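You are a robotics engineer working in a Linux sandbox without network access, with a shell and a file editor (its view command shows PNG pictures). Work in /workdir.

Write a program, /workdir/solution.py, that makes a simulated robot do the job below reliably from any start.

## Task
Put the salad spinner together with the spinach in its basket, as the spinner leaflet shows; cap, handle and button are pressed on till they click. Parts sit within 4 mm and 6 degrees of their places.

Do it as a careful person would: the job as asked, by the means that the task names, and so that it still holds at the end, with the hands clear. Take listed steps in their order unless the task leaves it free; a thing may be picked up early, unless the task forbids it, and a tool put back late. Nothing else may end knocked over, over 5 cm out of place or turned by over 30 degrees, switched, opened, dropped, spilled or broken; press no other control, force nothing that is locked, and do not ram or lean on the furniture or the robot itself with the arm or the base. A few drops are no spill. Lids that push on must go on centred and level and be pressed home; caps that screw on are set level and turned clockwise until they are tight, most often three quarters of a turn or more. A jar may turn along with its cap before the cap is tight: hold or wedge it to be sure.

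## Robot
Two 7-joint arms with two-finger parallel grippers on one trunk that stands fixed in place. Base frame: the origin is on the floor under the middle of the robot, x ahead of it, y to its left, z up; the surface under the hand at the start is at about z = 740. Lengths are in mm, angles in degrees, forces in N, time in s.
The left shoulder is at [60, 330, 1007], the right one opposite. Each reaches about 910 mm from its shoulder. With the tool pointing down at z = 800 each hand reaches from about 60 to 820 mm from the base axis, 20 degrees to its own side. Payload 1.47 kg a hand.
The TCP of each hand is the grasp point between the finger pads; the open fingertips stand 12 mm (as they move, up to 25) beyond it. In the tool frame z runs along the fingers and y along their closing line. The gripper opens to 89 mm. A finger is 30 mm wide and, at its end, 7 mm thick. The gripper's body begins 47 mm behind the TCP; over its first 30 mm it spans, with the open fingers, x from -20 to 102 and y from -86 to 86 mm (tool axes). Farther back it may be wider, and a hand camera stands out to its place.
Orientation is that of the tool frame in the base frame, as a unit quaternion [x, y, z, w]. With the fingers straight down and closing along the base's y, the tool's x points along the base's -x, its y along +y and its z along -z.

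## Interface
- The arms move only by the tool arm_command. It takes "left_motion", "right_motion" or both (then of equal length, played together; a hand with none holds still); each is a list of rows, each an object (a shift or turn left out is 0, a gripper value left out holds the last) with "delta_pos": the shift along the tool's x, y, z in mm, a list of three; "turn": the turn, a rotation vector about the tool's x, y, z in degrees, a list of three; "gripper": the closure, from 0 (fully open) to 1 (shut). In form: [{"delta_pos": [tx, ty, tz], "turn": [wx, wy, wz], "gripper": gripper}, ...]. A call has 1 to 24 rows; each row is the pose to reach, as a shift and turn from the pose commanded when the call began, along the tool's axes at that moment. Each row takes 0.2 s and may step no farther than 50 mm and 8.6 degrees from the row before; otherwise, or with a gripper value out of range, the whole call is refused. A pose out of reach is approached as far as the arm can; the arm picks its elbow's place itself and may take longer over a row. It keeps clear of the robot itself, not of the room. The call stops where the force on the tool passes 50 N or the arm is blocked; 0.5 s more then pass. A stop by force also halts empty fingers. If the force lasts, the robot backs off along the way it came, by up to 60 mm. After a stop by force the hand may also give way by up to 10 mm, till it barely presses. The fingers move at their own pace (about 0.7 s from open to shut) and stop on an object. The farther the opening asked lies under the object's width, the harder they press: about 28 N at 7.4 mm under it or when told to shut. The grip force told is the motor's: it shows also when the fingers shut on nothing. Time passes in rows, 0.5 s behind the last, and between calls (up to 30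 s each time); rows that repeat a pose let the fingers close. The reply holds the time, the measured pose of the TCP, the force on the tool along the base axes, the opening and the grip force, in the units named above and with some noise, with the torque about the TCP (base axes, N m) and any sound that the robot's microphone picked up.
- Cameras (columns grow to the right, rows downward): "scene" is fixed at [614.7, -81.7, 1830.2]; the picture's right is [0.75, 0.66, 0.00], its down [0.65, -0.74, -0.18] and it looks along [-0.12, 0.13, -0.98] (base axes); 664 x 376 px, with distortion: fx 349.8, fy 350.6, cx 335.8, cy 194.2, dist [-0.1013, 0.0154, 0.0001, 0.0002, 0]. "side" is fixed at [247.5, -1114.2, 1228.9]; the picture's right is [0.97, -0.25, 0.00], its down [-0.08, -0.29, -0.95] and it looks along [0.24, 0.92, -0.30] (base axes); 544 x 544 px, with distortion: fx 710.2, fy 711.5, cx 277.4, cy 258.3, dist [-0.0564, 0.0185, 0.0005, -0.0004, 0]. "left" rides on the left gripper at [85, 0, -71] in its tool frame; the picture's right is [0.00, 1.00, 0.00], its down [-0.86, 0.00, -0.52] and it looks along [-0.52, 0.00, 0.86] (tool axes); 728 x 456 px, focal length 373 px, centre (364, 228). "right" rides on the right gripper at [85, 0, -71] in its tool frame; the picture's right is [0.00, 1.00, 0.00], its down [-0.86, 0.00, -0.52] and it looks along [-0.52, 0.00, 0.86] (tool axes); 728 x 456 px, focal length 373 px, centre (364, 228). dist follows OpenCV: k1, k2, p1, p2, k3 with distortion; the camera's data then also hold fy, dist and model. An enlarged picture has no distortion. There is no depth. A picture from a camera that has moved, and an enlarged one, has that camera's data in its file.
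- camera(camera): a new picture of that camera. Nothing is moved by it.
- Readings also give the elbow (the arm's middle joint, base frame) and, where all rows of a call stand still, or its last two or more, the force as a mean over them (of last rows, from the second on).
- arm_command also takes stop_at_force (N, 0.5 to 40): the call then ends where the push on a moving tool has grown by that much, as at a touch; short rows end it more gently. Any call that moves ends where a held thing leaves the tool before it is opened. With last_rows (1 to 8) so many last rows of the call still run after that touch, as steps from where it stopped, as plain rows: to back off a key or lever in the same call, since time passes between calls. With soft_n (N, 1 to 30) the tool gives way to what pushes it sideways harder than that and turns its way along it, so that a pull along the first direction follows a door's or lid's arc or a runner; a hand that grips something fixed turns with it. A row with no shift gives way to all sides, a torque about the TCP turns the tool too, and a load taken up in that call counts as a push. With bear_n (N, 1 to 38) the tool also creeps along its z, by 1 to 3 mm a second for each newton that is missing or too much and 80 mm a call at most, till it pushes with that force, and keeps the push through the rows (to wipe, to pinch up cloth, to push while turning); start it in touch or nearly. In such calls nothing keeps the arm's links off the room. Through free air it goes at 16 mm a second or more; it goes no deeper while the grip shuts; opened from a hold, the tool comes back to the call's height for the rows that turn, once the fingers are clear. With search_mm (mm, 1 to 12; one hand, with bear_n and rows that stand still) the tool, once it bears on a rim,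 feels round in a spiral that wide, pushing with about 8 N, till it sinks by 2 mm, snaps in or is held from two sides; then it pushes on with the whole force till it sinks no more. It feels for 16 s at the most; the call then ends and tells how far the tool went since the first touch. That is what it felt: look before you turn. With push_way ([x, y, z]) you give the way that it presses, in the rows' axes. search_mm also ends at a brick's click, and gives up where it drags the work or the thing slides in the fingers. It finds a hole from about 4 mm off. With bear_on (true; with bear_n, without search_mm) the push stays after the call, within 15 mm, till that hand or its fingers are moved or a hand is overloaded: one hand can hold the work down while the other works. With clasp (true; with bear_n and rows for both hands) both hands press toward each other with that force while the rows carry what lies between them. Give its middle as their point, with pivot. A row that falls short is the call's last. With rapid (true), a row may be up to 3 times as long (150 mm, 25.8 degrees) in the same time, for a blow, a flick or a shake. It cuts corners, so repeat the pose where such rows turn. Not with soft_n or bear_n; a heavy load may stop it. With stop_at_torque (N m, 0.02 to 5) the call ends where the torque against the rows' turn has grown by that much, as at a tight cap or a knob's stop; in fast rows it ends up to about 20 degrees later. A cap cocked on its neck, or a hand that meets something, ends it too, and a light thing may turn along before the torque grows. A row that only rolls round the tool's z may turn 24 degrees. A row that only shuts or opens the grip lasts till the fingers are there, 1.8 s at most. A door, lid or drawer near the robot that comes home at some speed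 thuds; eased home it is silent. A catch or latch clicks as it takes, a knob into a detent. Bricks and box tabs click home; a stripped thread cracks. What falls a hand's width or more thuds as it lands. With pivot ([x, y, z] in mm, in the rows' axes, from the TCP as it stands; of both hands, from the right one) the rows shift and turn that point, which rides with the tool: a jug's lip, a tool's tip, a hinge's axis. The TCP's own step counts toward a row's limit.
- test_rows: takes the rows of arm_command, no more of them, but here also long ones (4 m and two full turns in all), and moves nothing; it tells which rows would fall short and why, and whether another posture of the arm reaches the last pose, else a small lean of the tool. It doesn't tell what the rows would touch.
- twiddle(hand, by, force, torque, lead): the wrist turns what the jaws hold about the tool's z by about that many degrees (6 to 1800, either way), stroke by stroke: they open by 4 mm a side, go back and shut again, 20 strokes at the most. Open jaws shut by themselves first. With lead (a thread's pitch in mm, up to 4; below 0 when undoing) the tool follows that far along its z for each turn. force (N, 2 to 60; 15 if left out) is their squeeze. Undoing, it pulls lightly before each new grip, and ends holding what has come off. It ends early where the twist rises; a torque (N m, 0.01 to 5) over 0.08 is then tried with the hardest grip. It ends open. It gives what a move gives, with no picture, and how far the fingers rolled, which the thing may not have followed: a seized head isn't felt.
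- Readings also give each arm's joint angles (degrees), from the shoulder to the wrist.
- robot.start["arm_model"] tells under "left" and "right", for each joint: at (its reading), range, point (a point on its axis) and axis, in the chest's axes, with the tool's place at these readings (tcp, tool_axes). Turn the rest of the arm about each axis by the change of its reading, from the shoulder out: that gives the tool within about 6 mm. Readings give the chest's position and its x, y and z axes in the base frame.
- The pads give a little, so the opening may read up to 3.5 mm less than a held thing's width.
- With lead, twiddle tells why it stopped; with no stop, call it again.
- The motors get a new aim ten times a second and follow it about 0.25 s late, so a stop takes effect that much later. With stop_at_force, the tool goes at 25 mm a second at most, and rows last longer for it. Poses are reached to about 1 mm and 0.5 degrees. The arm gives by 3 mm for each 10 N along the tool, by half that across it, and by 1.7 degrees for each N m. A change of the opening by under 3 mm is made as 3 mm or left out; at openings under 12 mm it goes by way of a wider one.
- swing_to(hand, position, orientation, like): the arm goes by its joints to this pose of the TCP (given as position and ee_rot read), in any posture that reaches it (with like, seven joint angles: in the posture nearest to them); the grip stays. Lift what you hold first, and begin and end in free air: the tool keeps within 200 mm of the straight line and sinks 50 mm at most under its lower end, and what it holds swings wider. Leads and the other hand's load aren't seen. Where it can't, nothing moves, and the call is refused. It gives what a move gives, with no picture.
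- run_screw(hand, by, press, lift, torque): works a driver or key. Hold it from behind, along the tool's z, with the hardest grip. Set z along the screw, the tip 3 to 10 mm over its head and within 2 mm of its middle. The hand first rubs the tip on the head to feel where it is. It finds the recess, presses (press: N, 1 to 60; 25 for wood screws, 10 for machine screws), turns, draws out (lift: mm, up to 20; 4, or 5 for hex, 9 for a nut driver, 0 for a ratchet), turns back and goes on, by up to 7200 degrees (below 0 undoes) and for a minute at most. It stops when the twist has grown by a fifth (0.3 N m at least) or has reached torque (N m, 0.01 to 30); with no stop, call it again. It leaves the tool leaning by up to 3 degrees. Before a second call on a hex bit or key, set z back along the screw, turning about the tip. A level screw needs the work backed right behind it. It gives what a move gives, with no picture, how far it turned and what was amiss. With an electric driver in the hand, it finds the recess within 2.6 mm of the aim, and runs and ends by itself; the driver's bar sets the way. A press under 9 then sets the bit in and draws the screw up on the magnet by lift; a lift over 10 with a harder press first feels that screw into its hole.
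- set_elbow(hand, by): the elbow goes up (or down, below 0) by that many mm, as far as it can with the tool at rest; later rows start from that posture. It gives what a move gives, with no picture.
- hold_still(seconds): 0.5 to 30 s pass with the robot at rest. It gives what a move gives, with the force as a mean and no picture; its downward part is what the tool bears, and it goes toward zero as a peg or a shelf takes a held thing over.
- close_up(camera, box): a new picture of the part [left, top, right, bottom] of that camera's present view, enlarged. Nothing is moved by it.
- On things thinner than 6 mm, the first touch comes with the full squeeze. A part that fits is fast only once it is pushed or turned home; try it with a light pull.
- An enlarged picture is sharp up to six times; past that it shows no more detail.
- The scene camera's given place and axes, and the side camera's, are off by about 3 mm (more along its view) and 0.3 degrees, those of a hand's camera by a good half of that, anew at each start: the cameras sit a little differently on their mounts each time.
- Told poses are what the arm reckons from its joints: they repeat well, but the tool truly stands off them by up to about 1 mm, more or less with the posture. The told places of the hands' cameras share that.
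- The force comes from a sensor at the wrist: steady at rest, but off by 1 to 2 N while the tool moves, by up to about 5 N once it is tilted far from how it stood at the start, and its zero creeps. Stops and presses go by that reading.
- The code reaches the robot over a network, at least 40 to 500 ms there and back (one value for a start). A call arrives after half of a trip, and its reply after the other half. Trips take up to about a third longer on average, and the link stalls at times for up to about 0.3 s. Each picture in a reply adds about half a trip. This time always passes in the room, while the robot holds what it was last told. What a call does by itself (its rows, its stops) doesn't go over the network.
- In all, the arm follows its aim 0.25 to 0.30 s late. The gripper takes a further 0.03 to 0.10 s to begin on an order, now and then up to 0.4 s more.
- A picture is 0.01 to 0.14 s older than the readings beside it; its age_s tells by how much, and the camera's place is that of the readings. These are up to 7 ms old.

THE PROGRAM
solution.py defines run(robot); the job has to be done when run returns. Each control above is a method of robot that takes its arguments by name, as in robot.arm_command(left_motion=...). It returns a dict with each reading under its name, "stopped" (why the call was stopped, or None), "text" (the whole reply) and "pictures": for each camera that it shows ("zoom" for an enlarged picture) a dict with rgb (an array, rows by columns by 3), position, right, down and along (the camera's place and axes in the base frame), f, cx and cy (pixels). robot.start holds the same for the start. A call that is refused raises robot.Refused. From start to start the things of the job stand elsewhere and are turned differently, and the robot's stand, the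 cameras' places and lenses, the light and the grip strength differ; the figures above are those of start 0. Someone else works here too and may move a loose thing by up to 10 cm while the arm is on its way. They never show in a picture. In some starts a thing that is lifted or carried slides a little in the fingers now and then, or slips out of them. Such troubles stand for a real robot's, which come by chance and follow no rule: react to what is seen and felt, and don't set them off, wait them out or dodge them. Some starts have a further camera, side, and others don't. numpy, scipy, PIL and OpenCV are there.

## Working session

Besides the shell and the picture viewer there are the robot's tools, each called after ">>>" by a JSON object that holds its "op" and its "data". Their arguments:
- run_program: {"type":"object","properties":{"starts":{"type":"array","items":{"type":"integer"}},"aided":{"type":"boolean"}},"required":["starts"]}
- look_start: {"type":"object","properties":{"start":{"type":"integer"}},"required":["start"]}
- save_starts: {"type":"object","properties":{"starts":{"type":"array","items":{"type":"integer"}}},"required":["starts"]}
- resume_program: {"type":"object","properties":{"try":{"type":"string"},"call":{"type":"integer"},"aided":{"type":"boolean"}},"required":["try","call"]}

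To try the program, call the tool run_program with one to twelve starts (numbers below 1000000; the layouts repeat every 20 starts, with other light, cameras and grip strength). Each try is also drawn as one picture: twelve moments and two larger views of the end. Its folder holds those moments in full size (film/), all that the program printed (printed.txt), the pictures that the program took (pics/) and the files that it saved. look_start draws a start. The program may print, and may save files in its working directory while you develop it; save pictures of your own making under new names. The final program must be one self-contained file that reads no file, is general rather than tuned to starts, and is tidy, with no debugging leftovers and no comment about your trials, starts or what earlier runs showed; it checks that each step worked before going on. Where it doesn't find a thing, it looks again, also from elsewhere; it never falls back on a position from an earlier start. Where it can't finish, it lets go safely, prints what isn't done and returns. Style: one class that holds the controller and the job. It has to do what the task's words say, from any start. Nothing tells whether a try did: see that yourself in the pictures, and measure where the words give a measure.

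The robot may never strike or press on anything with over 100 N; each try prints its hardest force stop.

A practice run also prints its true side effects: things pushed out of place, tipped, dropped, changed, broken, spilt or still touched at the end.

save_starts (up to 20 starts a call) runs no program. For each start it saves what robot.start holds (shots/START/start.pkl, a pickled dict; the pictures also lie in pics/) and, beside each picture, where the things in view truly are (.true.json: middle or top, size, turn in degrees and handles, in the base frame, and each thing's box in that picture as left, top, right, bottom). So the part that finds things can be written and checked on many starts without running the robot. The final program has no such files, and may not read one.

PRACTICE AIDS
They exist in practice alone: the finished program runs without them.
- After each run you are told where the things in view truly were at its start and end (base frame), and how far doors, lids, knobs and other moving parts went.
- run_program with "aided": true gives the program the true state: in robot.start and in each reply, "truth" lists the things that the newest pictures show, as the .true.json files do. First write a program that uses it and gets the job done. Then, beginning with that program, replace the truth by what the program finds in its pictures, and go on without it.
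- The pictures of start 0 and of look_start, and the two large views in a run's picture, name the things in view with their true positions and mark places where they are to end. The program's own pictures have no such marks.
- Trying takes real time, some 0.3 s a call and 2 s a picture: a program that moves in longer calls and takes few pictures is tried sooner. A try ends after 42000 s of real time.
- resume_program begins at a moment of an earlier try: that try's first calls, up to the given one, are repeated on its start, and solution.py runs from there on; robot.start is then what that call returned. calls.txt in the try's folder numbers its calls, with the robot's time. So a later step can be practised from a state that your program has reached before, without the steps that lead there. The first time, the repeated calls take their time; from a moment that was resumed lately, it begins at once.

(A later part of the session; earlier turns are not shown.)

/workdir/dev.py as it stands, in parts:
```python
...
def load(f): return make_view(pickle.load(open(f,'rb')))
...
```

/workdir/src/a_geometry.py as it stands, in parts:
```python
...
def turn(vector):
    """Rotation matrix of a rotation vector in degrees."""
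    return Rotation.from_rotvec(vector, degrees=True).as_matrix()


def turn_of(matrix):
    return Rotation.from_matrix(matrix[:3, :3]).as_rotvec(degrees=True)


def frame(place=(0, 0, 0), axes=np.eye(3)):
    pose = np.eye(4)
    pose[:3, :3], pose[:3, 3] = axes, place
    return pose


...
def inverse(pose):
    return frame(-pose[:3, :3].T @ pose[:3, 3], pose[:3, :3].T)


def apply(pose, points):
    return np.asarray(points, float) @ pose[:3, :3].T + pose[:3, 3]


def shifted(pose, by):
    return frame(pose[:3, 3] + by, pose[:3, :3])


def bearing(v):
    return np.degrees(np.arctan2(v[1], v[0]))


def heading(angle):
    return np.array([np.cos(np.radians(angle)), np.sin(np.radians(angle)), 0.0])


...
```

```bash
cd /workdir && cat lib_explore.py && cat dev.py && cat measure.py && cat mont.py && cat bundle.py
```

```text
import numpy as np, cv2, pickle
from scipy.spatial.transform import Rotation as Rot
DOWN=np.diag([-1.,1.,-1.])
def Rz(a): return Rot.from_euler('z',a,degrees=True).as_matrix()
def Ry(a): return Rot.from_euler('y',a,degrees=True).as_matrix()
def Rx(a): return Rot.from_euler('x',a,degrees=True).as_matrix()
class X:
    def __init__(s,robot):
        s.r=robot; s.last=robot.start; s.n=0
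    def pose(s,h):
        return np.array(s.last[h+'_position'],float),Rot.from_quat(s.last[h+'_ee_rot']).as_matrix()
    def move(s,h,p,R=None,g=None,step=40,astep=8,**kw):
        for it in range(5):
            p0,R0=s.pose(h)
            if R is None: R=R0
            d=R0.T@(np.array(p,float)-p0); w=Rot.from_matrix(R0.T@R).as_rotvec(degrees=True)
            n=max(1,int(np.ceil(max(np.linalg.norm(d)/step,np.linalg.norm(w)/astep))))
            rows=[dict(delta_pos=(d*i/n).tolist(),turn=(w*i/n).tolist()) for i in range(1,min(n,24)+1)]
            if g is not None:
                for r in rows: r['gripper']=g
            s.last=s.r.arm_command(**{h+'_motion':rows},**kw)
            print('move',h,np.round(p,1),'->',s.last[h+'_position'],s.last['stopped'],s.last[h+'_contact_force'],s.last[h+'_opening'])
            if n<=24 or s.last['stopped']: break
        return s.last
    def grip(s,h,g):
        s.last=s.r.arm_command(**{h+'_motion':[dict(gripper=g)]})
        print('grip',h,g,s.last[h+'_opening'],s.last[h+'_grip_force'],s.last[h+'_contact_force'])
    def save(s,pic,name):
        cv2.imwrite(name+'.png',pic['rgb'][:,:,::-1]); pickle.dump(pic,open(name+'.pkl','wb'))
    def cam(s,c,name):
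        r=s.r.camera(camera=c); s.save(r['pictures'][c],name); return r['pictures'][c]
    def zoom(s,c,box,name):
        r=s.r.close_up(camera=c,box=[int(b) for b in box]); s.save(r['pictures']['zoom'],name); return r['pictures']['zoom']
    def campose(s,target,dist,R):
        # tcp position such that hand camera looks at target from dist
        cp=np.array([85,0,-71.]); al=np.array([-0.515,0,0.857])
        return np.array(target,float)-R@(cp+al*dist)
def proj(pic,P):
    d=np.asarray(P,float)-np.array(pic['position'])
    z=d@np.array(pic['along'])
    return np.stack([pic['cx']+pic['f']*(d@np.array(pic['right']))/z,pic['cy']+pic['f']*(d@np.array(pic['down']))/z],-1)
def zoom_at(x,h,P,halfw,name):
    p,R=x.pose(h)
    pic=dict(position=p+R@np.array([85,0,-71.]),right=R[:,1],down=R@np.array([-.857,0,-.515]),along=R@np.array([-.515,0,.857]),f=373.4,cx=364,cy=228)
    u,v=proj(pic,P); z=(np.array(P)-pic['position'])@pic['along']
    w=max(halfw*373.4/z,60.7); hh=w*456/728
    u=np.clip(u,w,728-w); v=np.clip(v,hh,456-hh)
    return x.zoom(h,[round(u-w),round(v-hh),round(u+w),round(v+hh)],name)
import glob,pickle,json,sys
_src=''.join(open(f).read() for f in sorted(glob.glob('/workdir/src/[a-y]_*.py')))
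exec(compile(_src,'/workdir/built.py','exec'))
open('/workdir/built.py','w').write(_src)
np.set_printoptions(precision=2,suppress=True,linewidth=200)
def load(f): return make_view(pickle.load(open(f,'rb')))
def overlay(view,items,others=(),gamma=0.8,s=1):
    im=(255*(view.rgb/255)**gamma).astype(np.uint8)[:,:,::-1].copy()
    if s!=1: im=cv2.resize(im,None,fx=s,fy=s,interpolation=cv2.INTER_CUBIC)
    for shape,pose in items:
        P,_=contour(view,shape,pose,others)
        for q in (project(view,apply(pose,P))+0.5)*s-0.5: cv2.circle(im,(int(round(q[0]*8)),int(round(q[1]*8))),5,(255,0,255),-1,cv2.LINE_AA,3)
    return im
def sheet(ims,out,cols=3,scale=1):
    h=max(i.shape[0] for i in ims); w=max(i.shape[1] for i in ims)
    W=np.zeros((h*((len(ims)+cols-1)//cols),w*cols,3),np.uint8)
    for k,i in enumerate(ims): W[k//cols*h:k//cols*h+i.shape[0],k%cols*w:k%cols*w+i.shape[1]]=i
    if scale!=1: W=cv2.resize(W,None,fx=scale,fy=scale,interpolation=cv2.INTER_AREA)
    cv2.imwrite(out,W)
from dev import *
from scipy.spatial import cKDTree
def arc(r,z,f,n=5): return [(r-f+f*np.cos(a),z-f+f*np.sin(a)) for a in np.linspace(0,np.pi/2,n)]
M={
'wheel':(dict(tip=31,root=28.6,tw=0.75,rw=1.7,h=14,hole=5.3,pr=3.5,px=21,ph=27,pc=2.5,pt=2),
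  lambda p:[loft([(0,0),(p.tip,0),(p.tip,p.h),(0,p.h)],cogs(30,p.root/p.tip,p.tw/p.tip,p.rw/p.tip)),loft([(p.hole+2,p.h),(p.hole,p.h),(p.hole,0)],solid=False),
            loft([(p.pr+2,p.h),(p.pr,p.h),(p.pr,p.ph-p.pc),(p.pt,p.ph),(0,p.ph)],at=(p.px,0))]),
'gear':(dict(tip=13.6,root=10.6,tw=0.8,rw=1.7,h=16,sq=4.5),
  lambda p:[loft([(0,0),(p.tip,0),(p.tip,p.h),(0,p.h)],cogs(12,p.root/p.tip,p.tw/p.tip,p.rw/p.tip)),loft([(p.sq+2,p.h),(p.sq,p.h),(p.sq,0)],SQUARE,solid=False)]),
'cap':(dict(r=9.5,h=15,f=2.01),lambda p:[loft([(0,0),(p.r,0),*arc(p.r,p.h,p.f),(0,p.h)])]),
'button':(dict(r=13,h=30,f=2.5,hz=20,s=9,c=2,cr=7),lambda p:[loft([(0,0),(p.cr,0),(p.s,p.c),(p.s,p.hz),(p.r,p.hz),*arc(p.r,p.h,p.f),(0,p.h)])]),
'handle':(dict(r=11.5,h=36,f=4,z1=19,z2=22.5,s=8.5),lambda p:[loft([(0,0),(p.s,0),(p.s,p.z1),(p.r,p.z2),*arc(p.r,p.h,p.f),(0,p.h)])]),
'lid':(dict(r=89,z0=6,h=10,c=0.8,hole=7.6,sx=-50,so=14.5,si=9.5,sh=25,sc=0.8,ax=42,ar=5,ah=23.5,pr=3.5,ph=33,pc=2.5,pt=2),
  lambda p:[loft([(p.hole,p.z0),(p.r,p.z0),(p.r,p.h-p.c),(p.r-p.c,p.h),(p.hole,p.h),(p.hole,p.z0)],ring(96)),
            loft([(p.so+2,p.h),(p.so,p.h),(p.so,p.sh-p.sc),(p.so-p.sc,p.sh),(p.si,p.sh),(p.si,p.h)],at=(p.sx,0)),
            loft([(p.ar+2,p.h),(p.ar,p.h),(p.ar,p.ah),(p.pr,p.ah),(p.pr,p.ph-p.pc),(p.pt,p.ph),(0,p.ph)],at=(p.ax,0))]),
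'disc':(dict(r=75,z0=5,h=8,hr=12,hh=18,jr=7,jh=23,jc=1,sq=4,sh=39,st=2,top=43),
  lambda p:[loft([(0,p.z0),(p.r,p.z0),(p.r,p.h),(p.hr,p.h),(p.hr,p.hh),(p.jr,p.hh),(p.jr,p.jh-p.jc),(p.jr-p.jc,p.jh),(0,p.jh)],ring(96)),
            loft([(p.sq,p.jh),(p.sq,p.sh),(p.st,p.top),(0,p.top)],SQUARE)]),
'basket':(dict(ro=74,ri=70.5,h=72,hb=66,rb=73,ho=10,hi=5.4,hh=16,f=3),
  lambda p:[loft([(p.ri,p.hb),(p.rb,p.hb),(p.ro,p.h),(p.ri,p.h),(p.ri-1,p.hb)],ring(96)),loft([(p.ho+2,p.f),(p.ho,p.f),(p.ho,p.hh),(p.hi,p.hh),(p.hi,p.f)])]),
'bowl':(dict(ro=86,ri=83.5,h=95,dr=15,dz=3,dh=7,pr=5,ph=24,pc=6,pt=1.5),
  lambda p:[loft([(p.ro-1,p.h-5),(p.ro,p.h),(p.ri,p.h),(p.ri-1,p.h-5)],ring(96),solid=False),loft([(p.dr,p.dz),(p.dr,p.dh),(p.pr,p.dh),(p.pr,p.ph-p.pc),(p.pt,p.ph),(0,p.ph)])]),
}
T={t['name'].split()[1]:t for t in json.load(open('shots/19/pics/000_scene.true.json'))['things']}
def pose0(k):
    t=T[k]; c=np.array(t['centre'])
    if k=='handle':
        R=turn((t["yaw"]+180)*Z)@turn(84*Y); return frame(c-R@[0,0,18],R)
    return upright([c[0],c[1],t['foot_top_z'][0]],t['yaw'])
if __name__=='__main__':
    ims=[]
    for k in sys.argv[1:]:
        d,fn=M[k]; sh=fn(Record(**d))
        for f in sorted(glob.glob(f'runs/008_start19/{k}_[01]_?.pkl')):
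            v=load(f); ims.append(overlay(v,[(sh,pose0(k))]))
    sheet(ims,'v.png',4,0.66)
import sys
from PIL import Image, ImageDraw
def mont(files,out,cols=3,rot=0,scale=1.0):
    ims=[Image.open(f).convert('RGB').rotate(rot) for f in files]
    w=int(max(i.size[0] for i in ims)*scale); h=int(max(i.size[1] for i in ims)*scale)
    W=Image.new('RGB',(cols*w,((len(ims)+cols-1)//cols)*h))
    for i,m in enumerate(ims):
        m=m.resize((int(m.size[0]*scale),int(m.size[1]*scale)),Image.LANCZOS) if scale!=1 else m
        ImageDraw.Draw(m).text((3,3),'/'.join(files[i].split('/')[-2:]),fill=(255,0,255))
        W.paste(m,((i%cols)*w,(i//cols)*h))
    W.save(out)
if __name__=='__main__':
    mont(sys.argv[5:],sys.argv[1],int(sys.argv[2]),int(sys.argv[3]),float(sys.argv[4]))
from measure import *
import copy
hand={'left':['bowl','basket','disc'],'right':['lid','wheel','gear','cap','button','handle']}[sys.argv[1]]
fixed={'lid':['z0'],'disc':['z0'],'basket':['hb','rb','f'],'bowl':['dz'],'wheel':['h'],'gear':['h'],'cap':['h'],'button':['h'],'handle':[]}
views={k:[(int(f.split('_')[-2]),load(f)) for f in sorted(glob.glob(f'runs/008_start19/{k}_?_?.pkl')) if not(k=='bowl' and f.split('_')[-2] in '23')] for k in hand}
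for k in hand:
    if k!='disc': views[k]+=[(4+int(f.split('_')[-2]),load(f)) for f in sorted(glob.glob(f'runs/009_start19/{k}_?_?.pkl'))]
names=[];x0=[];sg=[]
def add(n,v,s): names.append(n);x0.append(v);sg.append(s)
for i in range(7): add(('m',i),0,2 if i<3 else 0.3 if i<6 else float(sys.argv[2]))
for k in hand:
    for i in range(6): add((k,'p',i),0,[2,2,1,*([3,3,3] if k=='handle' else [1e-3,1e-3,2 if k in('wheel','gear','lid','disc') else 1e-3])][i])
    for n,v in M[k][0].items(): add((k,n),v,0.3 if n in fixed[k] else 2)
    for j in range(9):
        for i in range(3): add((k,'v',j,i),0,0.2)
x0=np.array(x0,float);sg=np.array(sg);x=x0.copy();ix={n:i for i,n in enumerate(names)}
def cam(v,k,j,x):
    w=copy.copy(v); m=x[:6]
    w.origin=v.origin+v.axes.T@m[:3]+np.array([x[ix[k,'v',j,i]] for i in range(3)]); w.axes=turn(m[3:])@v.axes; w.focal=v.focal*(1+x[6]/100); return w
def shp(k,x): return M[k][1](Record(**{n:x[ix[k,n]] for n in M[k][0]}))
def pos(k,x): return nudged(pose0(k),np.array([x[ix[k,'p',i]] for i in range(6)]),np.eye(3))
allp=lambda s:np.vstack([b.points for b in s])
for it,reach in enumerate([2,1.5,1,0.7,0.5,0.35,0.3,0.3]):
    H=np.diag(sg**-2.);g=-(x-x0)/sg**2
    for k in hand:
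        S=shp(k,x);P=allp(S);tree=cKDTree(P);pose=pos(k,x);dP={}
        for n in M[k][0]:
            for e in (1e-4,-1e-4):
                y=x.copy();y[ix[k,n]]+=e;Q=allp(shp(k,y))
                if Q.shape==P.shape: dP[n]=(Q-P)/e;break
        for j,v in views[k]:
            w=cam(v,k,j,x);pts,al=contour(w,S,pose,most=1500)
            if len(pts)<10: continue
            idx=tree.query(pts)[1];W=apply(pose,pts);px=project(w,W);nr=edge_normals(w,W,al@pose[:3,:3].T)
            sc=pixels_per_mm(w,W.mean(0));span=max(2.5,reach*sc)
            gap,st=nearest_edges(w,smooth(w,1.0),px,nr,span)
            J=np.zeros((len(pts),len(x)))
            for n in dP: J[:,ix[k,n]]=((project(w,apply(pose,pts+1e-3*dP[n][idx]))-px)*nr).sum(1)/1e-3
            for c in [*range(7),*[ix[k,'p',i] for i in range(6)],*[ix[k,'v',j,i] for i in range(3)]]:
                y=x.copy();y[c]+=1e-3;J[:,c]=((project(cam(v,k,j,y),apply(pos(k,y),pts))-px)*nr).sum(1)/1e-3
            wt=np.clip((st-.5)/2,0,1)*np.clip(1-(gap/(1.2*span))**2,0,1)**2/span**2
            H+=J.T@(J*wt[:,None]);g+=J.T@(wt*gap)
    x+=np.linalg.solve(H,g)
print('mount',x[:7])
ims=[]
for k in hand:
    print(k,pos(k,x)[:3,3],'d',np.array([x[ix[k,'p',i]] for i in range(6)]),{n:round(float(x[ix[k,n]]),2) for n in M[k][0]})
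    print('     views rms',np.array([[x[ix[k,'v',j,i]] for i in range(3)] for j in range(9)]).std(0))
    ims+=[overlay(cam(v,k,j,x),[(shp(k,x),pos(k,x))]) for j,v in views[k] if j==1 or(j==2 and sys.argv[1]=='left')]
sheet(ims,'v.png',3 if sys.argv[1]=='right' else 3,0.85)
```

View /workdir/start0/pics/000_scene.png

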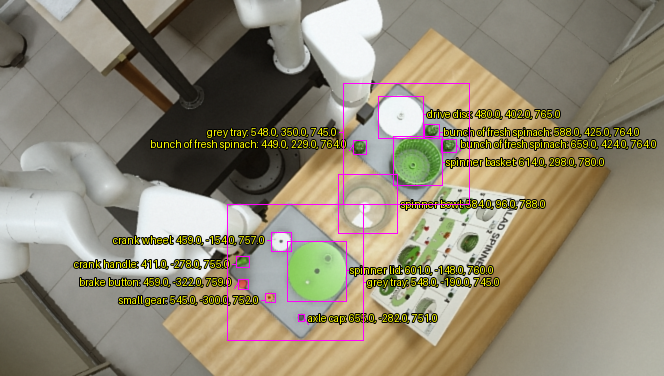

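```bash
cd /workdir && ls runs/* | head -150; cat solution.py | tail -30; cat shots/0/pics/000_scene.true.json | head -120
```

```text
runs/002_start0:
calls.txt
film
film.png
leaf.pkl
leaf.png
leaf0.pkl
leaf0.png
leaf1.pkl
leaf1.png
leaf2.pkl
leaf2.png
leaf3.pkl
leaf3.png
pics
printed.txt
solution.py

runs/003_start0:
basket_obl.pkl
basket_obl.png
basket_obl2.pkl
basket_obl2.png
basket_top.pkl
basket_top.png
basket_top2.pkl
basket_top2.png
bowl_obl.pkl
bowl_obl.png
bowl_obl2.pkl
bowl_obl2.png
bowl_top.pkl
bowl_top.png
bowl_top2.pkl
bowl_top2.png
button_obl.pkl
button_obl.png
button_top.pkl
button_top.png
calls.txt
cap_obl.pkl
cap_obl.png
cap_top.pkl
cap_top.png
disc_obl.pkl
disc_obl.png
disc_obl2.pkl
disc_obl2.png
disc_top.pkl
disc_top.png
disc_top2.pkl
disc_top2.png
film
film.png
gear_obl.pkl
gear_obl.png
gear_top.pkl
gear_top.png
handle_obl.pkl
handle_obl.png
handle_top.pkl
handle_top.png
leaf0.pkl
leaf0.png
leaf1.pkl
leaf1.png
leaf2.pkl
leaf2.png
leaf3.pkl
leaf3.png
leaf4.pkl
leaf4.png
leaf5.pkl
leaf5.png
leaf6.pkl
leaf6.png
leaf7.pkl
leaf7.png
leaf8.pkl
leaf8.png
lid_obl.pkl
lid_obl.png
lid_obl2.pkl
lid_obl2.png
lid_top.pkl
lid_top.png
lid_top2.pkl
lid_top2.png
pics
printed.txt
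solution.py
wheel_obl.pkl
wheel_obl.png
wheel_top.pkl
wheel_top.png

runs/004_start0:
calls.txt
film
film.png
ga0.pkl
ga0.png
ga100.pkl
ga100.png
ga30.pkl
ga30.png
ga50.pkl
ga50.png
ga75.pkl
ga75.png
gb0.pkl
gb0.png
gb100.pkl
gb100.png
h0.pkl
h0.png
h100.pkl
h100.png
h30.pkl
h30.png
h50.pkl
h50.png
h75.pkl
h75.png
pics
printed.txt
solution.py

runs/005_start0:
calls.txt
film
film.png
ga0.pkl
ga0.png
ga100.pkl
ga100.png
ga45.pkl
ga45.png
ga72.pkl
ga72.png
gb100.pkl
gb100.png
pics
printed.txt
solution.py

runs/006_start0:
calls.txt
film
film.png
        cp=np.array([85,0,-71.]); al=np.array([-0.515,0,0.857])
        return np.array(target,float)-R@(cp+al*dist)
def proj(pic,P):
    d=np.asarray(P,float)-np.array(pic['position'])
    z=d@np.array(pic['along'])
    return np.stack([pic['cx']+pic['f']*(d@np.array(pic['right']))/z,pic['cy']+pic['f']*(d@np.array(pic['down']))/z],-1)
def zoom_at(x,h,P,halfw,name):
    p,R=x.pose(h)
    pic=dict(position=p+R@np.array([85,0,-71.]),right=R[:,1],down=R@np.array([-.857,0,-.515]),along=R@np.array([-.515,0,.857]),f=373.4,cx=364,cy=228)
    u,v=proj(pic,P); z=(np.array(P)-pic['position'])@pic['along']
    w=max(halfw*373.4/z,60.7); hh=w*456/728
    u=np.clip(u,w,728-w); v=np.clip(v,hh,456-hh)
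    return x.zoom(h,[round(u-w),round(v-hh),round(u+w),round(v+hh)],name)
def run(robot):
    x=X(robot)
    T={t['name']:np.array(t['centre']) for t in robot.start['truth']}
    x.move('right',[400,-420,1040],Rz(-40)@DOWN)
    def shot(h,P,hw,name):
        pic=zoom_at(x,h,P,hw,name); pickle.dump(x.last,open(name+'.state','wb'))
    for nm,h,sub in [('spinner bowl','left',[(0,0,-30,40)]),('spinner basket','left',[(0,0,-20,40),(0,0,0,140)]),('drive disc','left',[(0,0,2,40),(0,0,-10,120)]),('spinner lid','right',[(0,52,0,35),(0,-42,0,30),(0,0,0,130)]),('crank wheel','right',[(0,0,0,50)]),('small gear','right',[(0,0,0,30)]),('axle cap','right',[(0,0,0,30)]),('brake button','right',[(0,0,0,35)]),('crank handle','right',[(0,0,0,38)])]:
        P=T[nm]; k=nm.split()[1]
        if nm=='spinner lid': x.move('left',[400,430,1040])
        s=1 if h=='left' else -1
        low={'bowl':860,'basket':850}.get(k,805)
        for j,(yaw,z) in enumerate([(40,1000),(40,low),(130,low),(220,low),(220,930)]):
            R=Rz(s*yaw)@DOWN
            if j==0: x.move(h,[P[0],P[1],1000],Rz(s*130)@DOWN)
            if j in(2,3): x.move(h,[P[0],P[1],880]); x.move(h,[P[0],P[1],880],R)
            x.move(h,[P[0],P[1],z],R)
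            for i,(a,b,c,hw) in enumerate(sub): shot(h,P+[a,b,c],hw,f'{k}_{j}_{i}')
{"time_s": 0.0, "things": [{"name": "spinner bowl", "centre": [584.0, 96.0, 788.0], "size": [172.0, 172.0, 95.0], "yaw": -92.0, "tilt": 0, "foot_top_z": [740.0, 835.0], "box": [338, 174, 397, 233]}, {"name": "spinner basket", "centre": [614.0, 298.0, 780.0], "size": [148.0, 148.0, 72.0], "yaw": -90.0, "tilt": 0, "foot_top_z": [744.0, 816.0], "box": [393, 136, 442, 185]}, {"name": "bunch of fresh spinach", "centre": [659.0, 424.0, 764.0], "size": [40.0, 40.0, 40.0], "yaw": 21.0, "tilt": 0, "foot_top_z": [744.0, 784.0], "box": [441, 139, 456, 152]}, {"name": "bunch of fresh spinach", "centre": [588.0, 425.0, 764.0], "size": [40.0, 40.0, 40.0], "yaw": -30.0, "tilt": 0, "foot_top_z": [744.0, 784.0], "box": [424, 124, 439, 138]}, {"name": "bunch of fresh spinach", "centre": [449.0, 229.0, 764.0], "size": [40.0, 40.0, 40.0], "yaw": -46.0, "tilt": 0, "foot_top_z": [744.0, 784.0], "box": [353, 140, 366, 154]}, {"name": "drive disc", "centre": [480.0, 402.0, 765.0], "size": [150.0, 150.0, 43.0], "yaw": -90.0, "tilt": 0, "foot_top_z": [744.0, 787.0], "box": [378, 96, 423, 138]}, {"name": "spinner lid", "centre": [601.0, -148.0, 760.0], "size": [178.0, 174.0, 33.0], "yaw": -90.0, "tilt": 0, "foot_top_z": [744.0, 777.0], "box": [287, 241, 346, 301]}, {"name": "small gear", "centre": [545.0, -300.0, 752.0], "size": [23.0, 23.0, 16.0], "yaw": 61.0, "tilt": 0, "foot_top_z": [744.0, 760.0], "box": [265, 293, 275, 302]}, {"name": "crank wheel", "centre": [459.0, -154.0, 757.0], "size": [58.0, 58.0, 27.0], "yaw": -159.0, "tilt": 0, "foot_top_z": [744.0, 771.0], "box": [271, 232, 291, 251]}, {"name": "axle cap", "centre": [655.0, -282.0, 751.0], "size": [19.0, 19.0, 15.0], "yaw": 177.0, "tilt": 0, "foot_top_z":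 [744.0, 759.0], "box": [298, 314, 304, 321]}, {"name": "crank handle", "centre": [411.0, -278.0, 755.0], "size": [23.0, 23.0, 36.0], "yaw": -115.0, "tilt": 84, "foot_top_z": [742.0, 768.0], "box": [236, 256, 249, 267]}, {"name": "brake button", "centre": [459.0, -322.0, 759.0], "size": [26.0, 26.0, 30.0], "yaw": 1.0, "tilt": 0, "foot_top_z": [744.0, 774.0], "box": [238, 279, 248, 289]}, {"name": "grey tray", "centre": [548.0, -190.0, 745.0], "size": [290.0, 310.0, 11.0], "yaw": -90.0, "tilt": 0, "foot_top_z": [740.0, 751.0], "box": [227, 204, 363, 340]}, {"name": "grey tray", "centre": [548.0, 350.0, 745.0], "size": [290.0, 310.0, 11.0], "yaw": -90.0, "tilt": 0, "foot_top_z": [740.0, 751.0], "box": [343, 83, 469, 204]}]}
```

```bash
cd /workdir && python3 mont.py v.png 4 0 0.66 runs/003_start0/{bowl,basket,disc,lid}_top.png runs/003_start0/{bowl,basket,disc,lid}_obl.png runs/003_start0/{wheel,gear,cap,button}_obl.png runs/003_start0/handle_{top,obl}.png runs/003_start0/{wheel,gear}_top.png; python3 mont.py v2.png 2 0 1 runs/002_start0/leaf{0,1,2,3}.png
```

```text
(no output)
```

View /workdir/v.png

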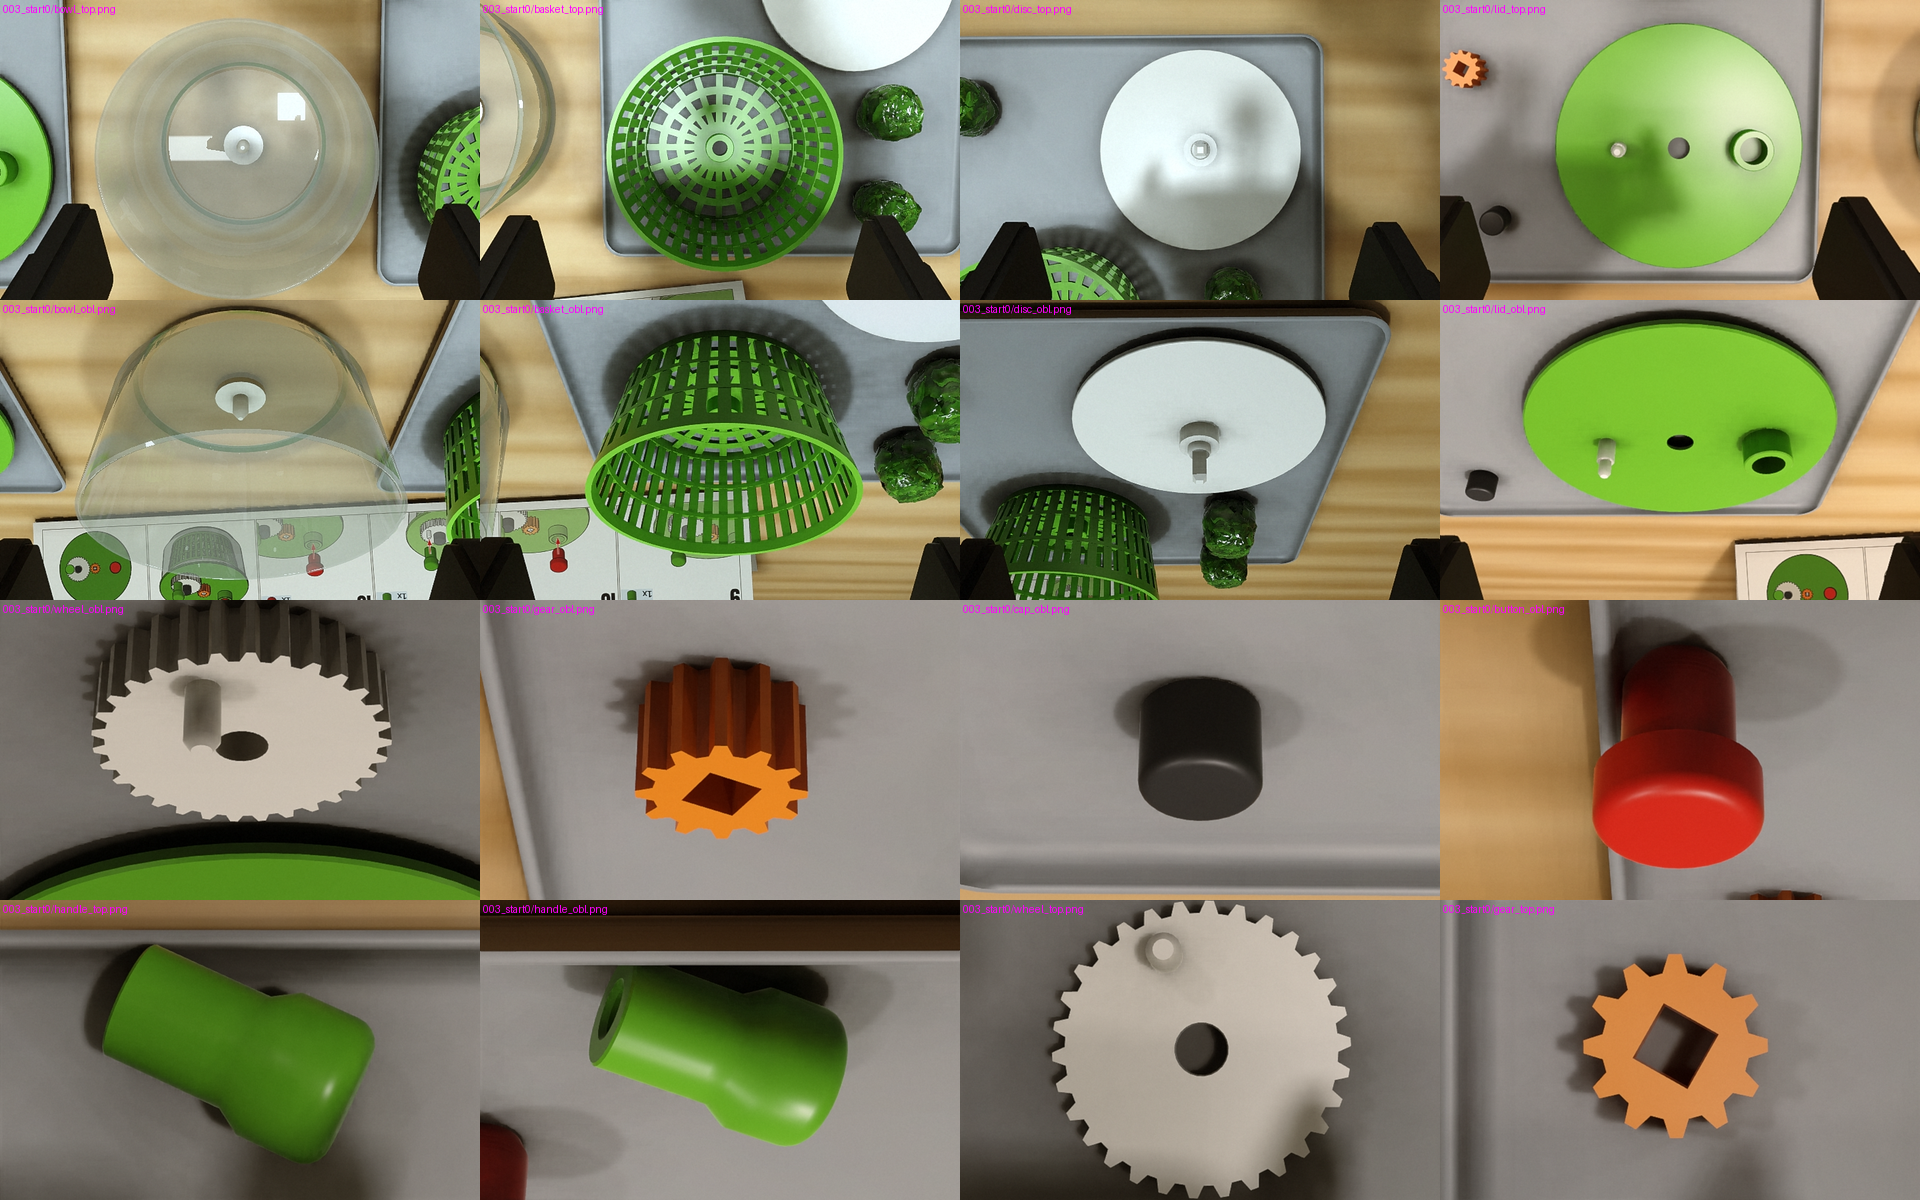

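View /workdir/v2.png

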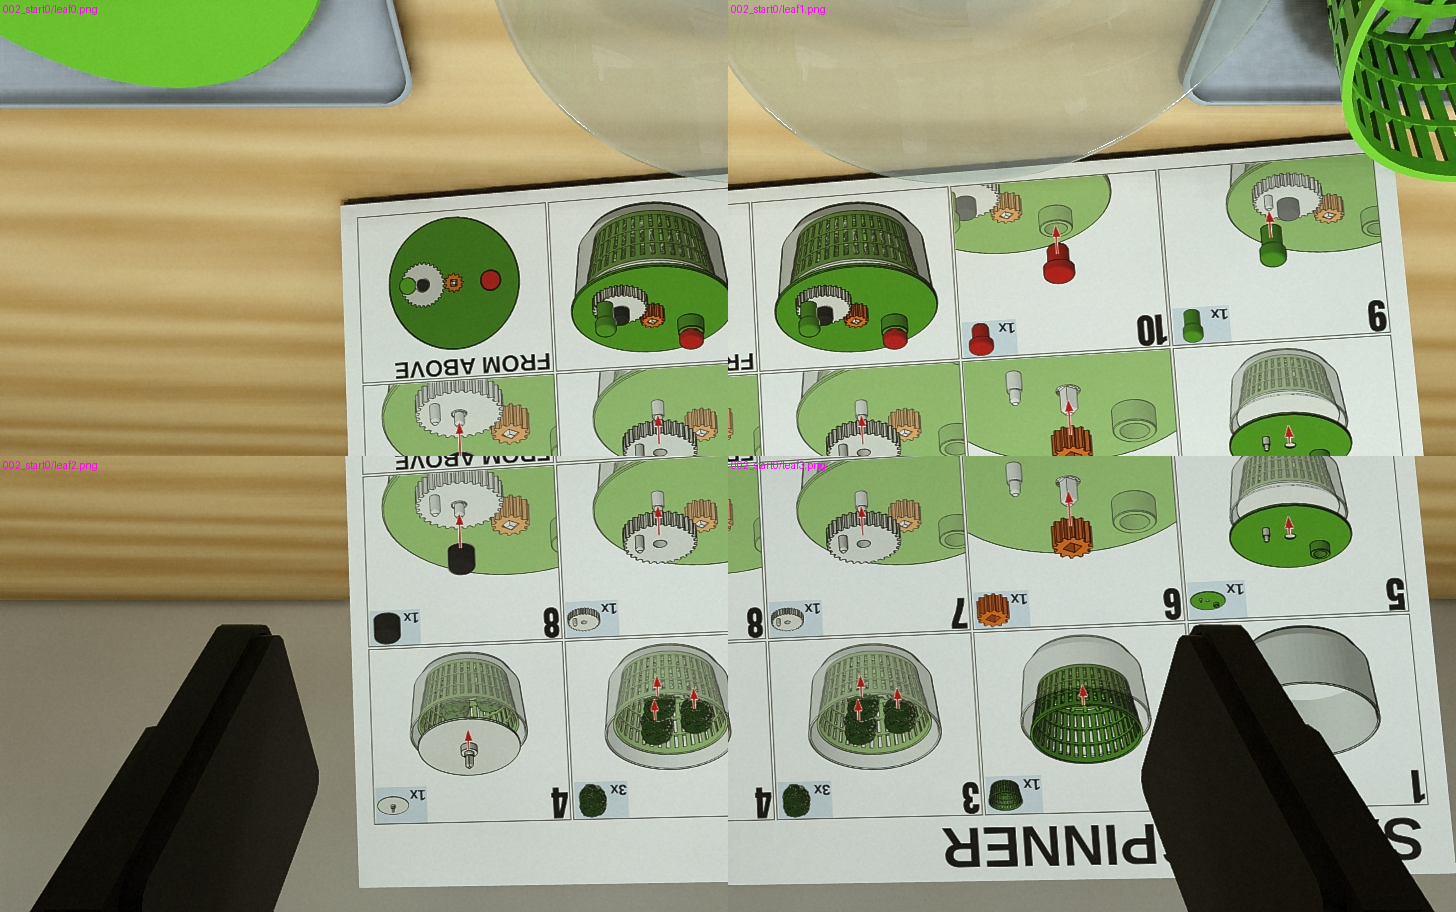

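```bash
cd /workdir && cat > t6.py <<'E'
import json,pickle,numpy as np
np.set_printoptions(precision=1,suppress=True,linewidth=220)
for s in range(20):
    st=pickle.load(open(f'shots/{s}/start.pkl','rb'))
    T={}
    import glob
    for f in glob.glob(f'shots/{s}/pics/*.true.json'):
        for t in json.load(open(f))['things']: T[(t['name'],tuple(t['centre']))]=t
    T=list(T.values())
    g=lambda n:[t for t in T if n in t['name']]
    b=g('bowl')[0]; L=g('leaflet')
    d=lambda t,h:int(np.hypot(t['centre'][0]-60,t['centre'][1]-330*h))
    print(s,'chest',st['chest position'],'bowl',b['centre'][:2],b['yaw'],'dL',d(b,1),'dR',d(b,-1),'| basket',[d(t,1) for t in g('basket')],'sp',[d(t,1) for t in g('spinach')],'lid',[(d(t,-1),t['yaw']) for t in g('lid')],'small',[d(t,-1) for n in('gear','wheel','cap','handle','button') for t in g(n)],'| leaf',[(t['centre'],t['size'],t['yaw'],t['tilt']) for t in L], 'tray',[t['yaw'] for t in g('tray')])
print(json.dumps(st['arm_model']['right']))
print(st.keys())
E
python3 t6.py
```

```text
0 chest [0.1, -0.1, 1006.9] bowl [584.0, 96.0] -92.0 dL 573 dR 675 | basket [554] sp [606, 536, 401] lid [(570, -90.0)] small [485, 436, 596, 354, 399] | leaf [] tray [-90.0, -90.0]
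1 chest [-0.1, -0.0, 1006.9] bowl [579.0, 27.0] -76.0 dL 600 dR 629 | basket [594] sp [630, 562, 482] lid [(605, -90.0)] small [634, 480, 467, 409, 513] | leaf [] tray [-90.0, -89.0]
2 chest [-0.0, -0.0, 1006.9] bowl [498.0, 76.0] 101.0 dL 506 dR 597 | basket [505] sp [636, 495, 388] lid [(523, -90.0)] small [435, 372, 485, 315, 364] | leaf [] tray [-90.0, -90.0]
3 chest [0.0, -0.0, 1007.0] bowl [620.0, 25.0] -95.0 dL 637 dR 663 | basket [595] sp [625, 557, 483] lid [(605, -90.0)] small [527, 473, 573, 478, 621] | leaf [] tray [-90.0, -85.0]
4 chest [-0.0, -0.0, 1007.0] bowl [642.0, -23.0] -89.0 dL 680 dR 658 | basket [649] sp [685, 616, 539] lid [(646, -90.0)] small [599, 491, 569, 480, 523] | leaf [] tray [-90.0, -93.0]
5 chest [0.0, 0.2, 1007.0] bowl [643.0, 36.0] -94.0 dL 652 dR 688 | basket [653] sp [716, 625, 482] lid [(654, -90.0)] small [646, 506, 516, 477, 566] | leaf [] tray [-90.0]
6 chest [0.1, -0.2, 1007.1] bowl [494.0, -16.0] -108.0 dL 555 dR 535 | basket [569] sp [596, 528, 427] lid [(547, -90.0)] small [492, 424, 429, 374, 430] | leaf [] tray [-90.0, -90.0]
7 chest [-0.1, 0.1, 1006.9] bowl [407.0, -25.0] 169.0 dL 496 dR 461 | basket [461] sp [480, 412, 337] lid [(448, -90.0)] small [484, 300, 448, 268, 310] | leaf [([742.0, 12.0, 873.0], [420.0, 193.0, 265.0], -92.0, 0)] tray [-90.0, -88.0]
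8 chest [-0.0, -0.0, 1007.3] bowl [565.0, 113.0] -89.0 dL 549 dR 671 | basket [554] sp [642, 547, 408] lid [(583, -89.0)] small [585, 488, 491, 446, 394] | leaf [] tray [-89.0, -90.0]
9 chest [0.0, -0.1, 1007.0] bowl [611.0, 83.0] -95.0 dL 603 dR 688 | basket [654] sp [711, 635, 542] lid [(645, -88.0)] small [692, 513, 577, 475, 512] | leaf [] tray []
10 chest [0.0, -0.1, 1007.0] bowl [571.0, -12.0] -82.0 dL 614 dR 601 | basket [563] sp [591, 522, 443] lid [(547, -90.0)] small [478, 406, 526, 375, 610] | leaf [] tray [-90.0, -90.0]
11 chest [-0.0, -0.0, 1007.0] bowl [602.0, -12.0] -88.0 dL 640 dR 628 | basket [654] sp [680, 613, 512] lid [(621, -89.0)] small [561, 476, 675, 465, 624] | leaf [] tray [-88.0]
12 chest [0.1, 0.0, 1007.0] bowl [451.0, 32.0] -76.0 dL 491 dR 532 | basket [461] sp [571, 468, 316] lid [(460, -90.0)] small [485, 313, 297, 270, 355] | leaf [([741.0, -27.0, 873.0], [420.0, 193.0, 265.0], -90.0, 0)] tray [-90.0, -90.0]
13 chest [0.0, -0.1, 1007.0] bowl [632.0, 31.0] 168.0 dL 645 dR 676 | basket [593] sp [635, 560, 444] lid [(605, -90.0)] small [643, 469, 598, 478, 531] | leaf [] tray [-90.0, -88.0]
14 chest [-0.0, -0.0, 1006.8] bowl [590.0, 38.0] -1.0 dL 605 dR 645 | basket [659] sp [647, 777, 520] lid [(654, -90.0)] small [669, 516, 624, 460, 514] | leaf [] tray [-90.0, -90.0]
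15 chest [-0.0, 0.0, 1007.0] bowl [458.0, 15.0] -172.0 dL 507 dR 526 | basket [502] sp [561, 467, 372] lid [(508, -90.0)] small [543, 378, 352, 308, 431] | leaf [] tray [-90.0, -91.0]
16 chest [-0.1, -0.1, 1007.0] bowl [461.0, 37.0] 8.0 dL 496 dR 543 | basket [451] sp [430, 567, 339] lid [(460, -90.0)] small [412, 348, 313, 337, 370] | leaf [([746.0, 50.0, 873.0], [420.0, 193.0, 265.0], -93.0, 0)] tray [-90.0, -89.0]
17 chest [-0.1, -0.1, 1006.9] bowl [429.0, 81.0] -75.0 dL 445 dR 552 | basket [505] sp [635, 536, 350] lid [(507, -91.0)] small [525, 389, 472, 318, 402] | leaf [([805.0, 28.0, 873.0], [420.0, 193.0, 265.0], -79.0, 0)] tray [-90.0, -91.0]
18 chest [0.1, 0.0, 1007.1] bowl [609.0, -67.0] 6.0 dL 677 dR 608 | basket [678] sp [762, 697, 539] lid [(641, -90.0)] small [701, 476, 593, 462, 648] | leaf [] tray [-90.0]
19 chest [-0.1, 0.1, 1007.0] bowl [427.0, 81.0] -79.0 dL 443 dR 551 | basket [505] sp [556, 487, 398] lid [(523, -90.0)] small [549, 392, 420, 312, 496] | leaf [] tray [-90.0, -90.0]
{"at": [33.43, -6.42, -4.12, 114.76, -0.49, 71.65, -150.46], "range": [[-175.0, 175.0], [-116.0, 118.0], [-175.0, 175.0], [-3.0, 181.0], [-175.0, 175.0], [-95.0, 178.0], [-175.0, 175.0]], "point": [[60.0, -330.0, 0.0], [60.0, -330.0, 0.0], [32.6, -348.1, 291.2], [78.2, -322.5, 297.0], [382.7, -151.1, 262.8], [382.7, -151.1, 262.8], [448.8, -113.7, 165.8]], "axis": [[0.0, 0.0, 1.0], [-0.551, 0.8345, 0.0], [-0.0933, -0.0616, 0.9937], [-0.4899, 0.8717, 0.008], [0.8262, 0.4672, -0.3148], [-0.4923, 0.8705, 0.0], [0.0, 0.0, -1.0]], "slides": [false, false, false, false, false, false, false], "tcp": [448.8, -113.7, 16.0], "tool_axes": [[-1.0, 0.0009, 0.0], [0.0009, 1.0, 0.0], [0.0, 0.0, -1.0]]}
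dict_keys(['stopped', 'text', 'time', 'left_position', 'left_ee_rot', 'left_contact_force', 'left_ft_torque', 'left_opening', 'left_grip_force', 'left_joint angles', 'left_elbow', 'right_position', 'right_ee_rot', 'right_contact_force', 'right_ft_torque', 'right_opening', 'right_grip_force', 'right_joint angles', 'right_elbow', 'chest position', 'chest axes', 'pictures', 'arm_model'])
```

```bash
cd /workdir && cat > lib2.py <<'E'
import pickle
DOWN=np.diag([-1.,1.,-1.])
SH={'left':np.array([60,330,1007.]),'right':np.array([60,-330,1007.])}
def down(p,yaw,pitch=0): return frame(p,turn(yaw*Z)@DOWN@turn(pitch*Y))
class Ex:
    def __init__(s,robot):
        s.r=robot; s.st=dict(robot.start); s.aim={h:s.tool(h) for h in SH}; s.T={}; s.note(robot.start); s.k=0
    def note(s,r):
        tr=r.get('truth') or []
        for n in set(t['name'] for t in tr): s.T[n.split()[-1]]=[t for t in tr if t['name']==n]
    def t(s,n,i=0):
        t=s.T[n][i]; return np.array([*t['centre'][:2],t['foot_top_z'][0]]),t['yaw']
    def show(s,*ns):
        for n in ns:
            for t in s.T[n]: print('   TRUTH',n,t['centre'],t['yaw'],t['tilt'],t['foot_top_z'],{k:v for k,v in t.items() if k not in('name','centre','yaw','tilt','foot_top_z','box','size')})
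    def tool(s,h): return frame(s.st[h+'_position'],Rotation.from_quat(s.st[h+'_ee_rot']).as_matrix())
    def az(s,h,p): return bearing(p[:3,3]-SH[h])
    def play(s,h,poses,g=None,verbose=False,**kw):
        for i in range(0,len(poses),20):
            b=poses[i:i+20]; back=inverse(s.aim[h])
            rows=[dict(delta_pos=(back@p)[:3,3].tolist(),turn=turn_of(back@p).tolist()) for p in b]
            if g is not None:
                for r in rows: r['gripper']=g
            r=s.r.arm_command(**{h+'_motion':rows},**kw); s.st.update(r); s.note(r)
            print(h,np.round(b[-1][:3,3],1),'->',r[h+'_position'],'F',r[h+'_contact_force'],'o',r[h+'_opening'],r[h+'_grip_force'],'J',np.round(r[h+'_joint angles']).astype(int).tolist(),'STOP '+str(r['stopped']) if r['stopped'] else '',{k:v for k,v in r.items() if k not in s.r.start and k!='truth'} or '')
            if verbose: print(r['text'])
            if r['stopped'] or 'bear_n' in kw or 'soft_n' in kw:
                s.aim[h]=s.tool(h); return r['stopped']
            s.aim[h]=b[-1]
    def line(s,h,b,step=40,dyaw=0,**kw):
        a=s.aim[h]; w=turn_of(a[:3,:3].T@turn(-dyaw*Z)@b[:3,:3]); d=b[:3,3]-a[:3,3]
        n=max(1,int(np.ceil(max(np.linalg.norm(d)/step,(abs(dyaw)+np.linalg.norm(w))/8))))
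        return s.play(h,[frame(a[:3,3]+d*t,turn(dyaw*t*Z)@a[:3,:3]@turn(w*t)) for t in np.arange(1,n+1)/n],**kw)
    def wound(s,h,p): 
        az=s.az(h,p); return az+(bearing(p[:3,1])-90-az)%360
    def go(s,h,b,**kw): return s.line(h,b,dyaw=s.wound(h,b)-s.wound(h,s.aim[h]),**kw)
    def travel(s,h,b,z=900,**kw):
        a=s.aim[h]
        if a[2,3]<z-1: s.line(h,shifted(a,Z*(z-a[2,3])),step=25)
        s.go(h,shifted(b,Z*max(0,z-b[2,3])),step=30,**kw)
        if b[2,3]<z: s.line(h,b,step=25)
    def fine(s,h,b):
        for i in range(3):
            e=b[:3,3]-s.tool(h)[:3,3]
            if np.linalg.norm(e)<0.5: break
            s.play(h,[shifted(s.aim[h],e)]*2)
    def rel(s,h,d,step=25,**kw): return s.line(h,shifted(s.aim[h],np.array(d,float)),step=step,**kw)
    def grip(s,h,o): s.play(h,[s.aim[h]],g=float(np.clip(1-o/88.8,0,1)))
    def cam(s,c,name):
        r=s.r.camera(camera=c); s.note(r); s.save(r['pictures'][c],name,c,r)
    def save(s,pic,name,c,r):
        s.k+=1; name='%02d_%s'%(s.k,name)
        cv2.imwrite(name+'.png',pic['rgb'][:,:,::-1]); pickle.dump(dict(pic,tool=s.tool(c) if c in SH else None,opening=s.st.get(c+'_opening'),truth=r.get('truth')),open(name+'.pkl','wb'))
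    def zoom(s,h,P,hw,name):
        T=s.tool(h); R=T[:3,:3]; A=np.array([[0,1,0],[-.8563,0,-.5165],[-.5165,0,.8563]])@R.T
        l=A@(np.array(P)-apply(T,[85,0,-71])); u,v=373.4*l[:2]/l[2]+[364,228]
        w=min(max(hw*373.4/l[2],60.7),364); hh=w*456/728; u=np.clip(u,w,728-w); v=np.clip(v,hh,456-hh)
        r=s.r.close_up(camera=h,box=[round(u-w),round(v-hh),round(u+w),round(v+hh)]); s.note(r); s.save(r['pictures']['zoom'],name,h,r)
    def watch(s,h,P,dist=450,elev=35):
        side=1 if h=='left' else -1
        R=down([0,0,0],-90*side,-(59-elev))[:3,:3]
        if (R@[-.5165,0,.8563])[2]<-np.sin(np.radians(elev))-0.05: R=down([0,0,0],-90*side,59-elev)[:3,:3]
        return frame(np.array(P)-R@(np.array([85,0,-71])+dist*np.array([-.5165,0,.8563])),R)
E
mk(){ cat src/a_geometry.py src/b_shapes.py lib2.py - > solution.py; }
mk <<'E'
def run(robot):
    x=Ex(robot); L,R='left','right'
    B,_=x.t('bowl')
    x.travel(R,x.watch(R,B+[0,0,95]),z=1000)
    # basket
    P,_=x.t('basket'); yaw=70
    x.travel(L,down(P+[0,0,150],yaw),g=1-33/88.8); x.cam(L,'basket'); P,_=x.t('basket')
    x.line(L,down(P+[0,0,50],yaw)); x.fine(L,down(P+[0,0,50],yaw))
    x.line(L,down(P+[0,0,4.5+25],yaw),step=3,stop_at_force=3)
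    x.grip(L,0); hold=x.tool(L)[:3,3]-P
    x.rel(L,[0,0,20],step=10); x.cam(L,'basket_held')
    x.travel(L,down(B+hold+[0,0,135],yaw-30)); x.zoom(R,B+[0,0,110],190,'basket_hover'); x.show('basket','bowl')
    x.zoom(R,B+[0,0,135],80,'basket_hover_z')
    B,_=x.t('bowl'); P,_=x.t('basket'); d=np.array([*(B-P)[:2],0]); print('d',d)
    x.rel(L,d+[0,0,-100]); x.rel(L,[0,0,-35],step=2,stop_at_force=3,verbose=True)
    x.zoom(R,B+[0,0,50],150,'basket_in'); x.show('basket','bowl')
    x.grip(L,33); x.rel(L,[0,0,120]); x.cam(L,'basket_done'); x.show('basket','bowl')
    # spinach
    x.cam('scene','scene')
    SP=[x.t('spinach',i)[0] for i in range(len(x.T['spinach']))]
    for i,P in enumerate(SP):
        x.travel(L,down(P+[0,0,110],yaw),g=1-60/88.8); x.zoom(L,P+[0,0,20],50,'sp')
        x.line(L,down(P+[0,0,8+22],yaw),step=10)
        for o in [46,42,39,36,33][:5 if i==0 else 4]:
            x.grip(L,o)
            if i==0: x.zoom(L,P+[0,0,20],50,'sp_o%d'%o)
        hold=x.tool(L)[:3,3]-P
        x.rel(L,[0,0,30],step=10); x.zoom(L,P+[0,0,50],50,'sp_held')
        y=[30,150,270][i]
        Q=B+heading(y)*31+[0,0,10.4]
        x.travel(L,down(Q+[0,0,hold[2]+110],y)); x.cam(L,'sp_hover')
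        x.rel(L,[0,0,-80]); x.rel(L,[0,0,-26],step=2,stop_at_force=3)
        x.grip(L,46); x.rel(L,[0,0,120]); x.cam(L,'sp_done'); x.show('spinach','basket','bowl')
    # disc
    x.cam('scene','scene')
    P,py=x.t('disc'); yaw=py+180
    x.travel(L,down(P+[0,0,120],yaw),g=1-20/88.8); x.cam(L,'disc'); P,py=x.t('disc')
    x.line(L,down(P+[0,0,75],yaw)); x.fine(L,down(P+[0,0,75],yaw))
    x.line(L,down(P+[0,0,24+25],yaw),step=3,stop_at_force=3)
    x.grip(L,0); hold=x.tool(L)[:3,3]-P
    x.rel(L,[0,0,20],step=10); x.cam(L,'disc_held')
    x.travel(L,down(B+hold+[0,0,135],yaw)); x.zoom(R,B+[0,0,110],150,'disc_hover'); x.show('disc','basket','bowl')
    x.go(R,x.watch(R,B+[0,0,135],380,0)); x.zoom(R,B+[0,0,135],95,'disc_side');  x.zoom(R,B+[70,0,135],20,'disc_side_z')
    x.go(R,x.watch(R,B+[0,0,95]))
    B,_=x.t('basket'); P,_=x.t('disc'); d=np.array([*(B-P)[:2],0]); print('d',d)
    x.rel(L,d+[0,0,-45]); x.rel(L,[0,0,-25],step=2,stop_at_force=3)
    x.zoom(R,B+[0,0,50],150,'disc_in'); x.show('disc','basket','bowl')
    x.grip(L,20); x.rel(L,[0,0,80]); x.cam(L,'disc_done'); x.show('disc','basket','bowl')
    x.travel(L,x.watch(L,B+[0,0,95]),z=960)
E
echo
```

```text
(no output)
```

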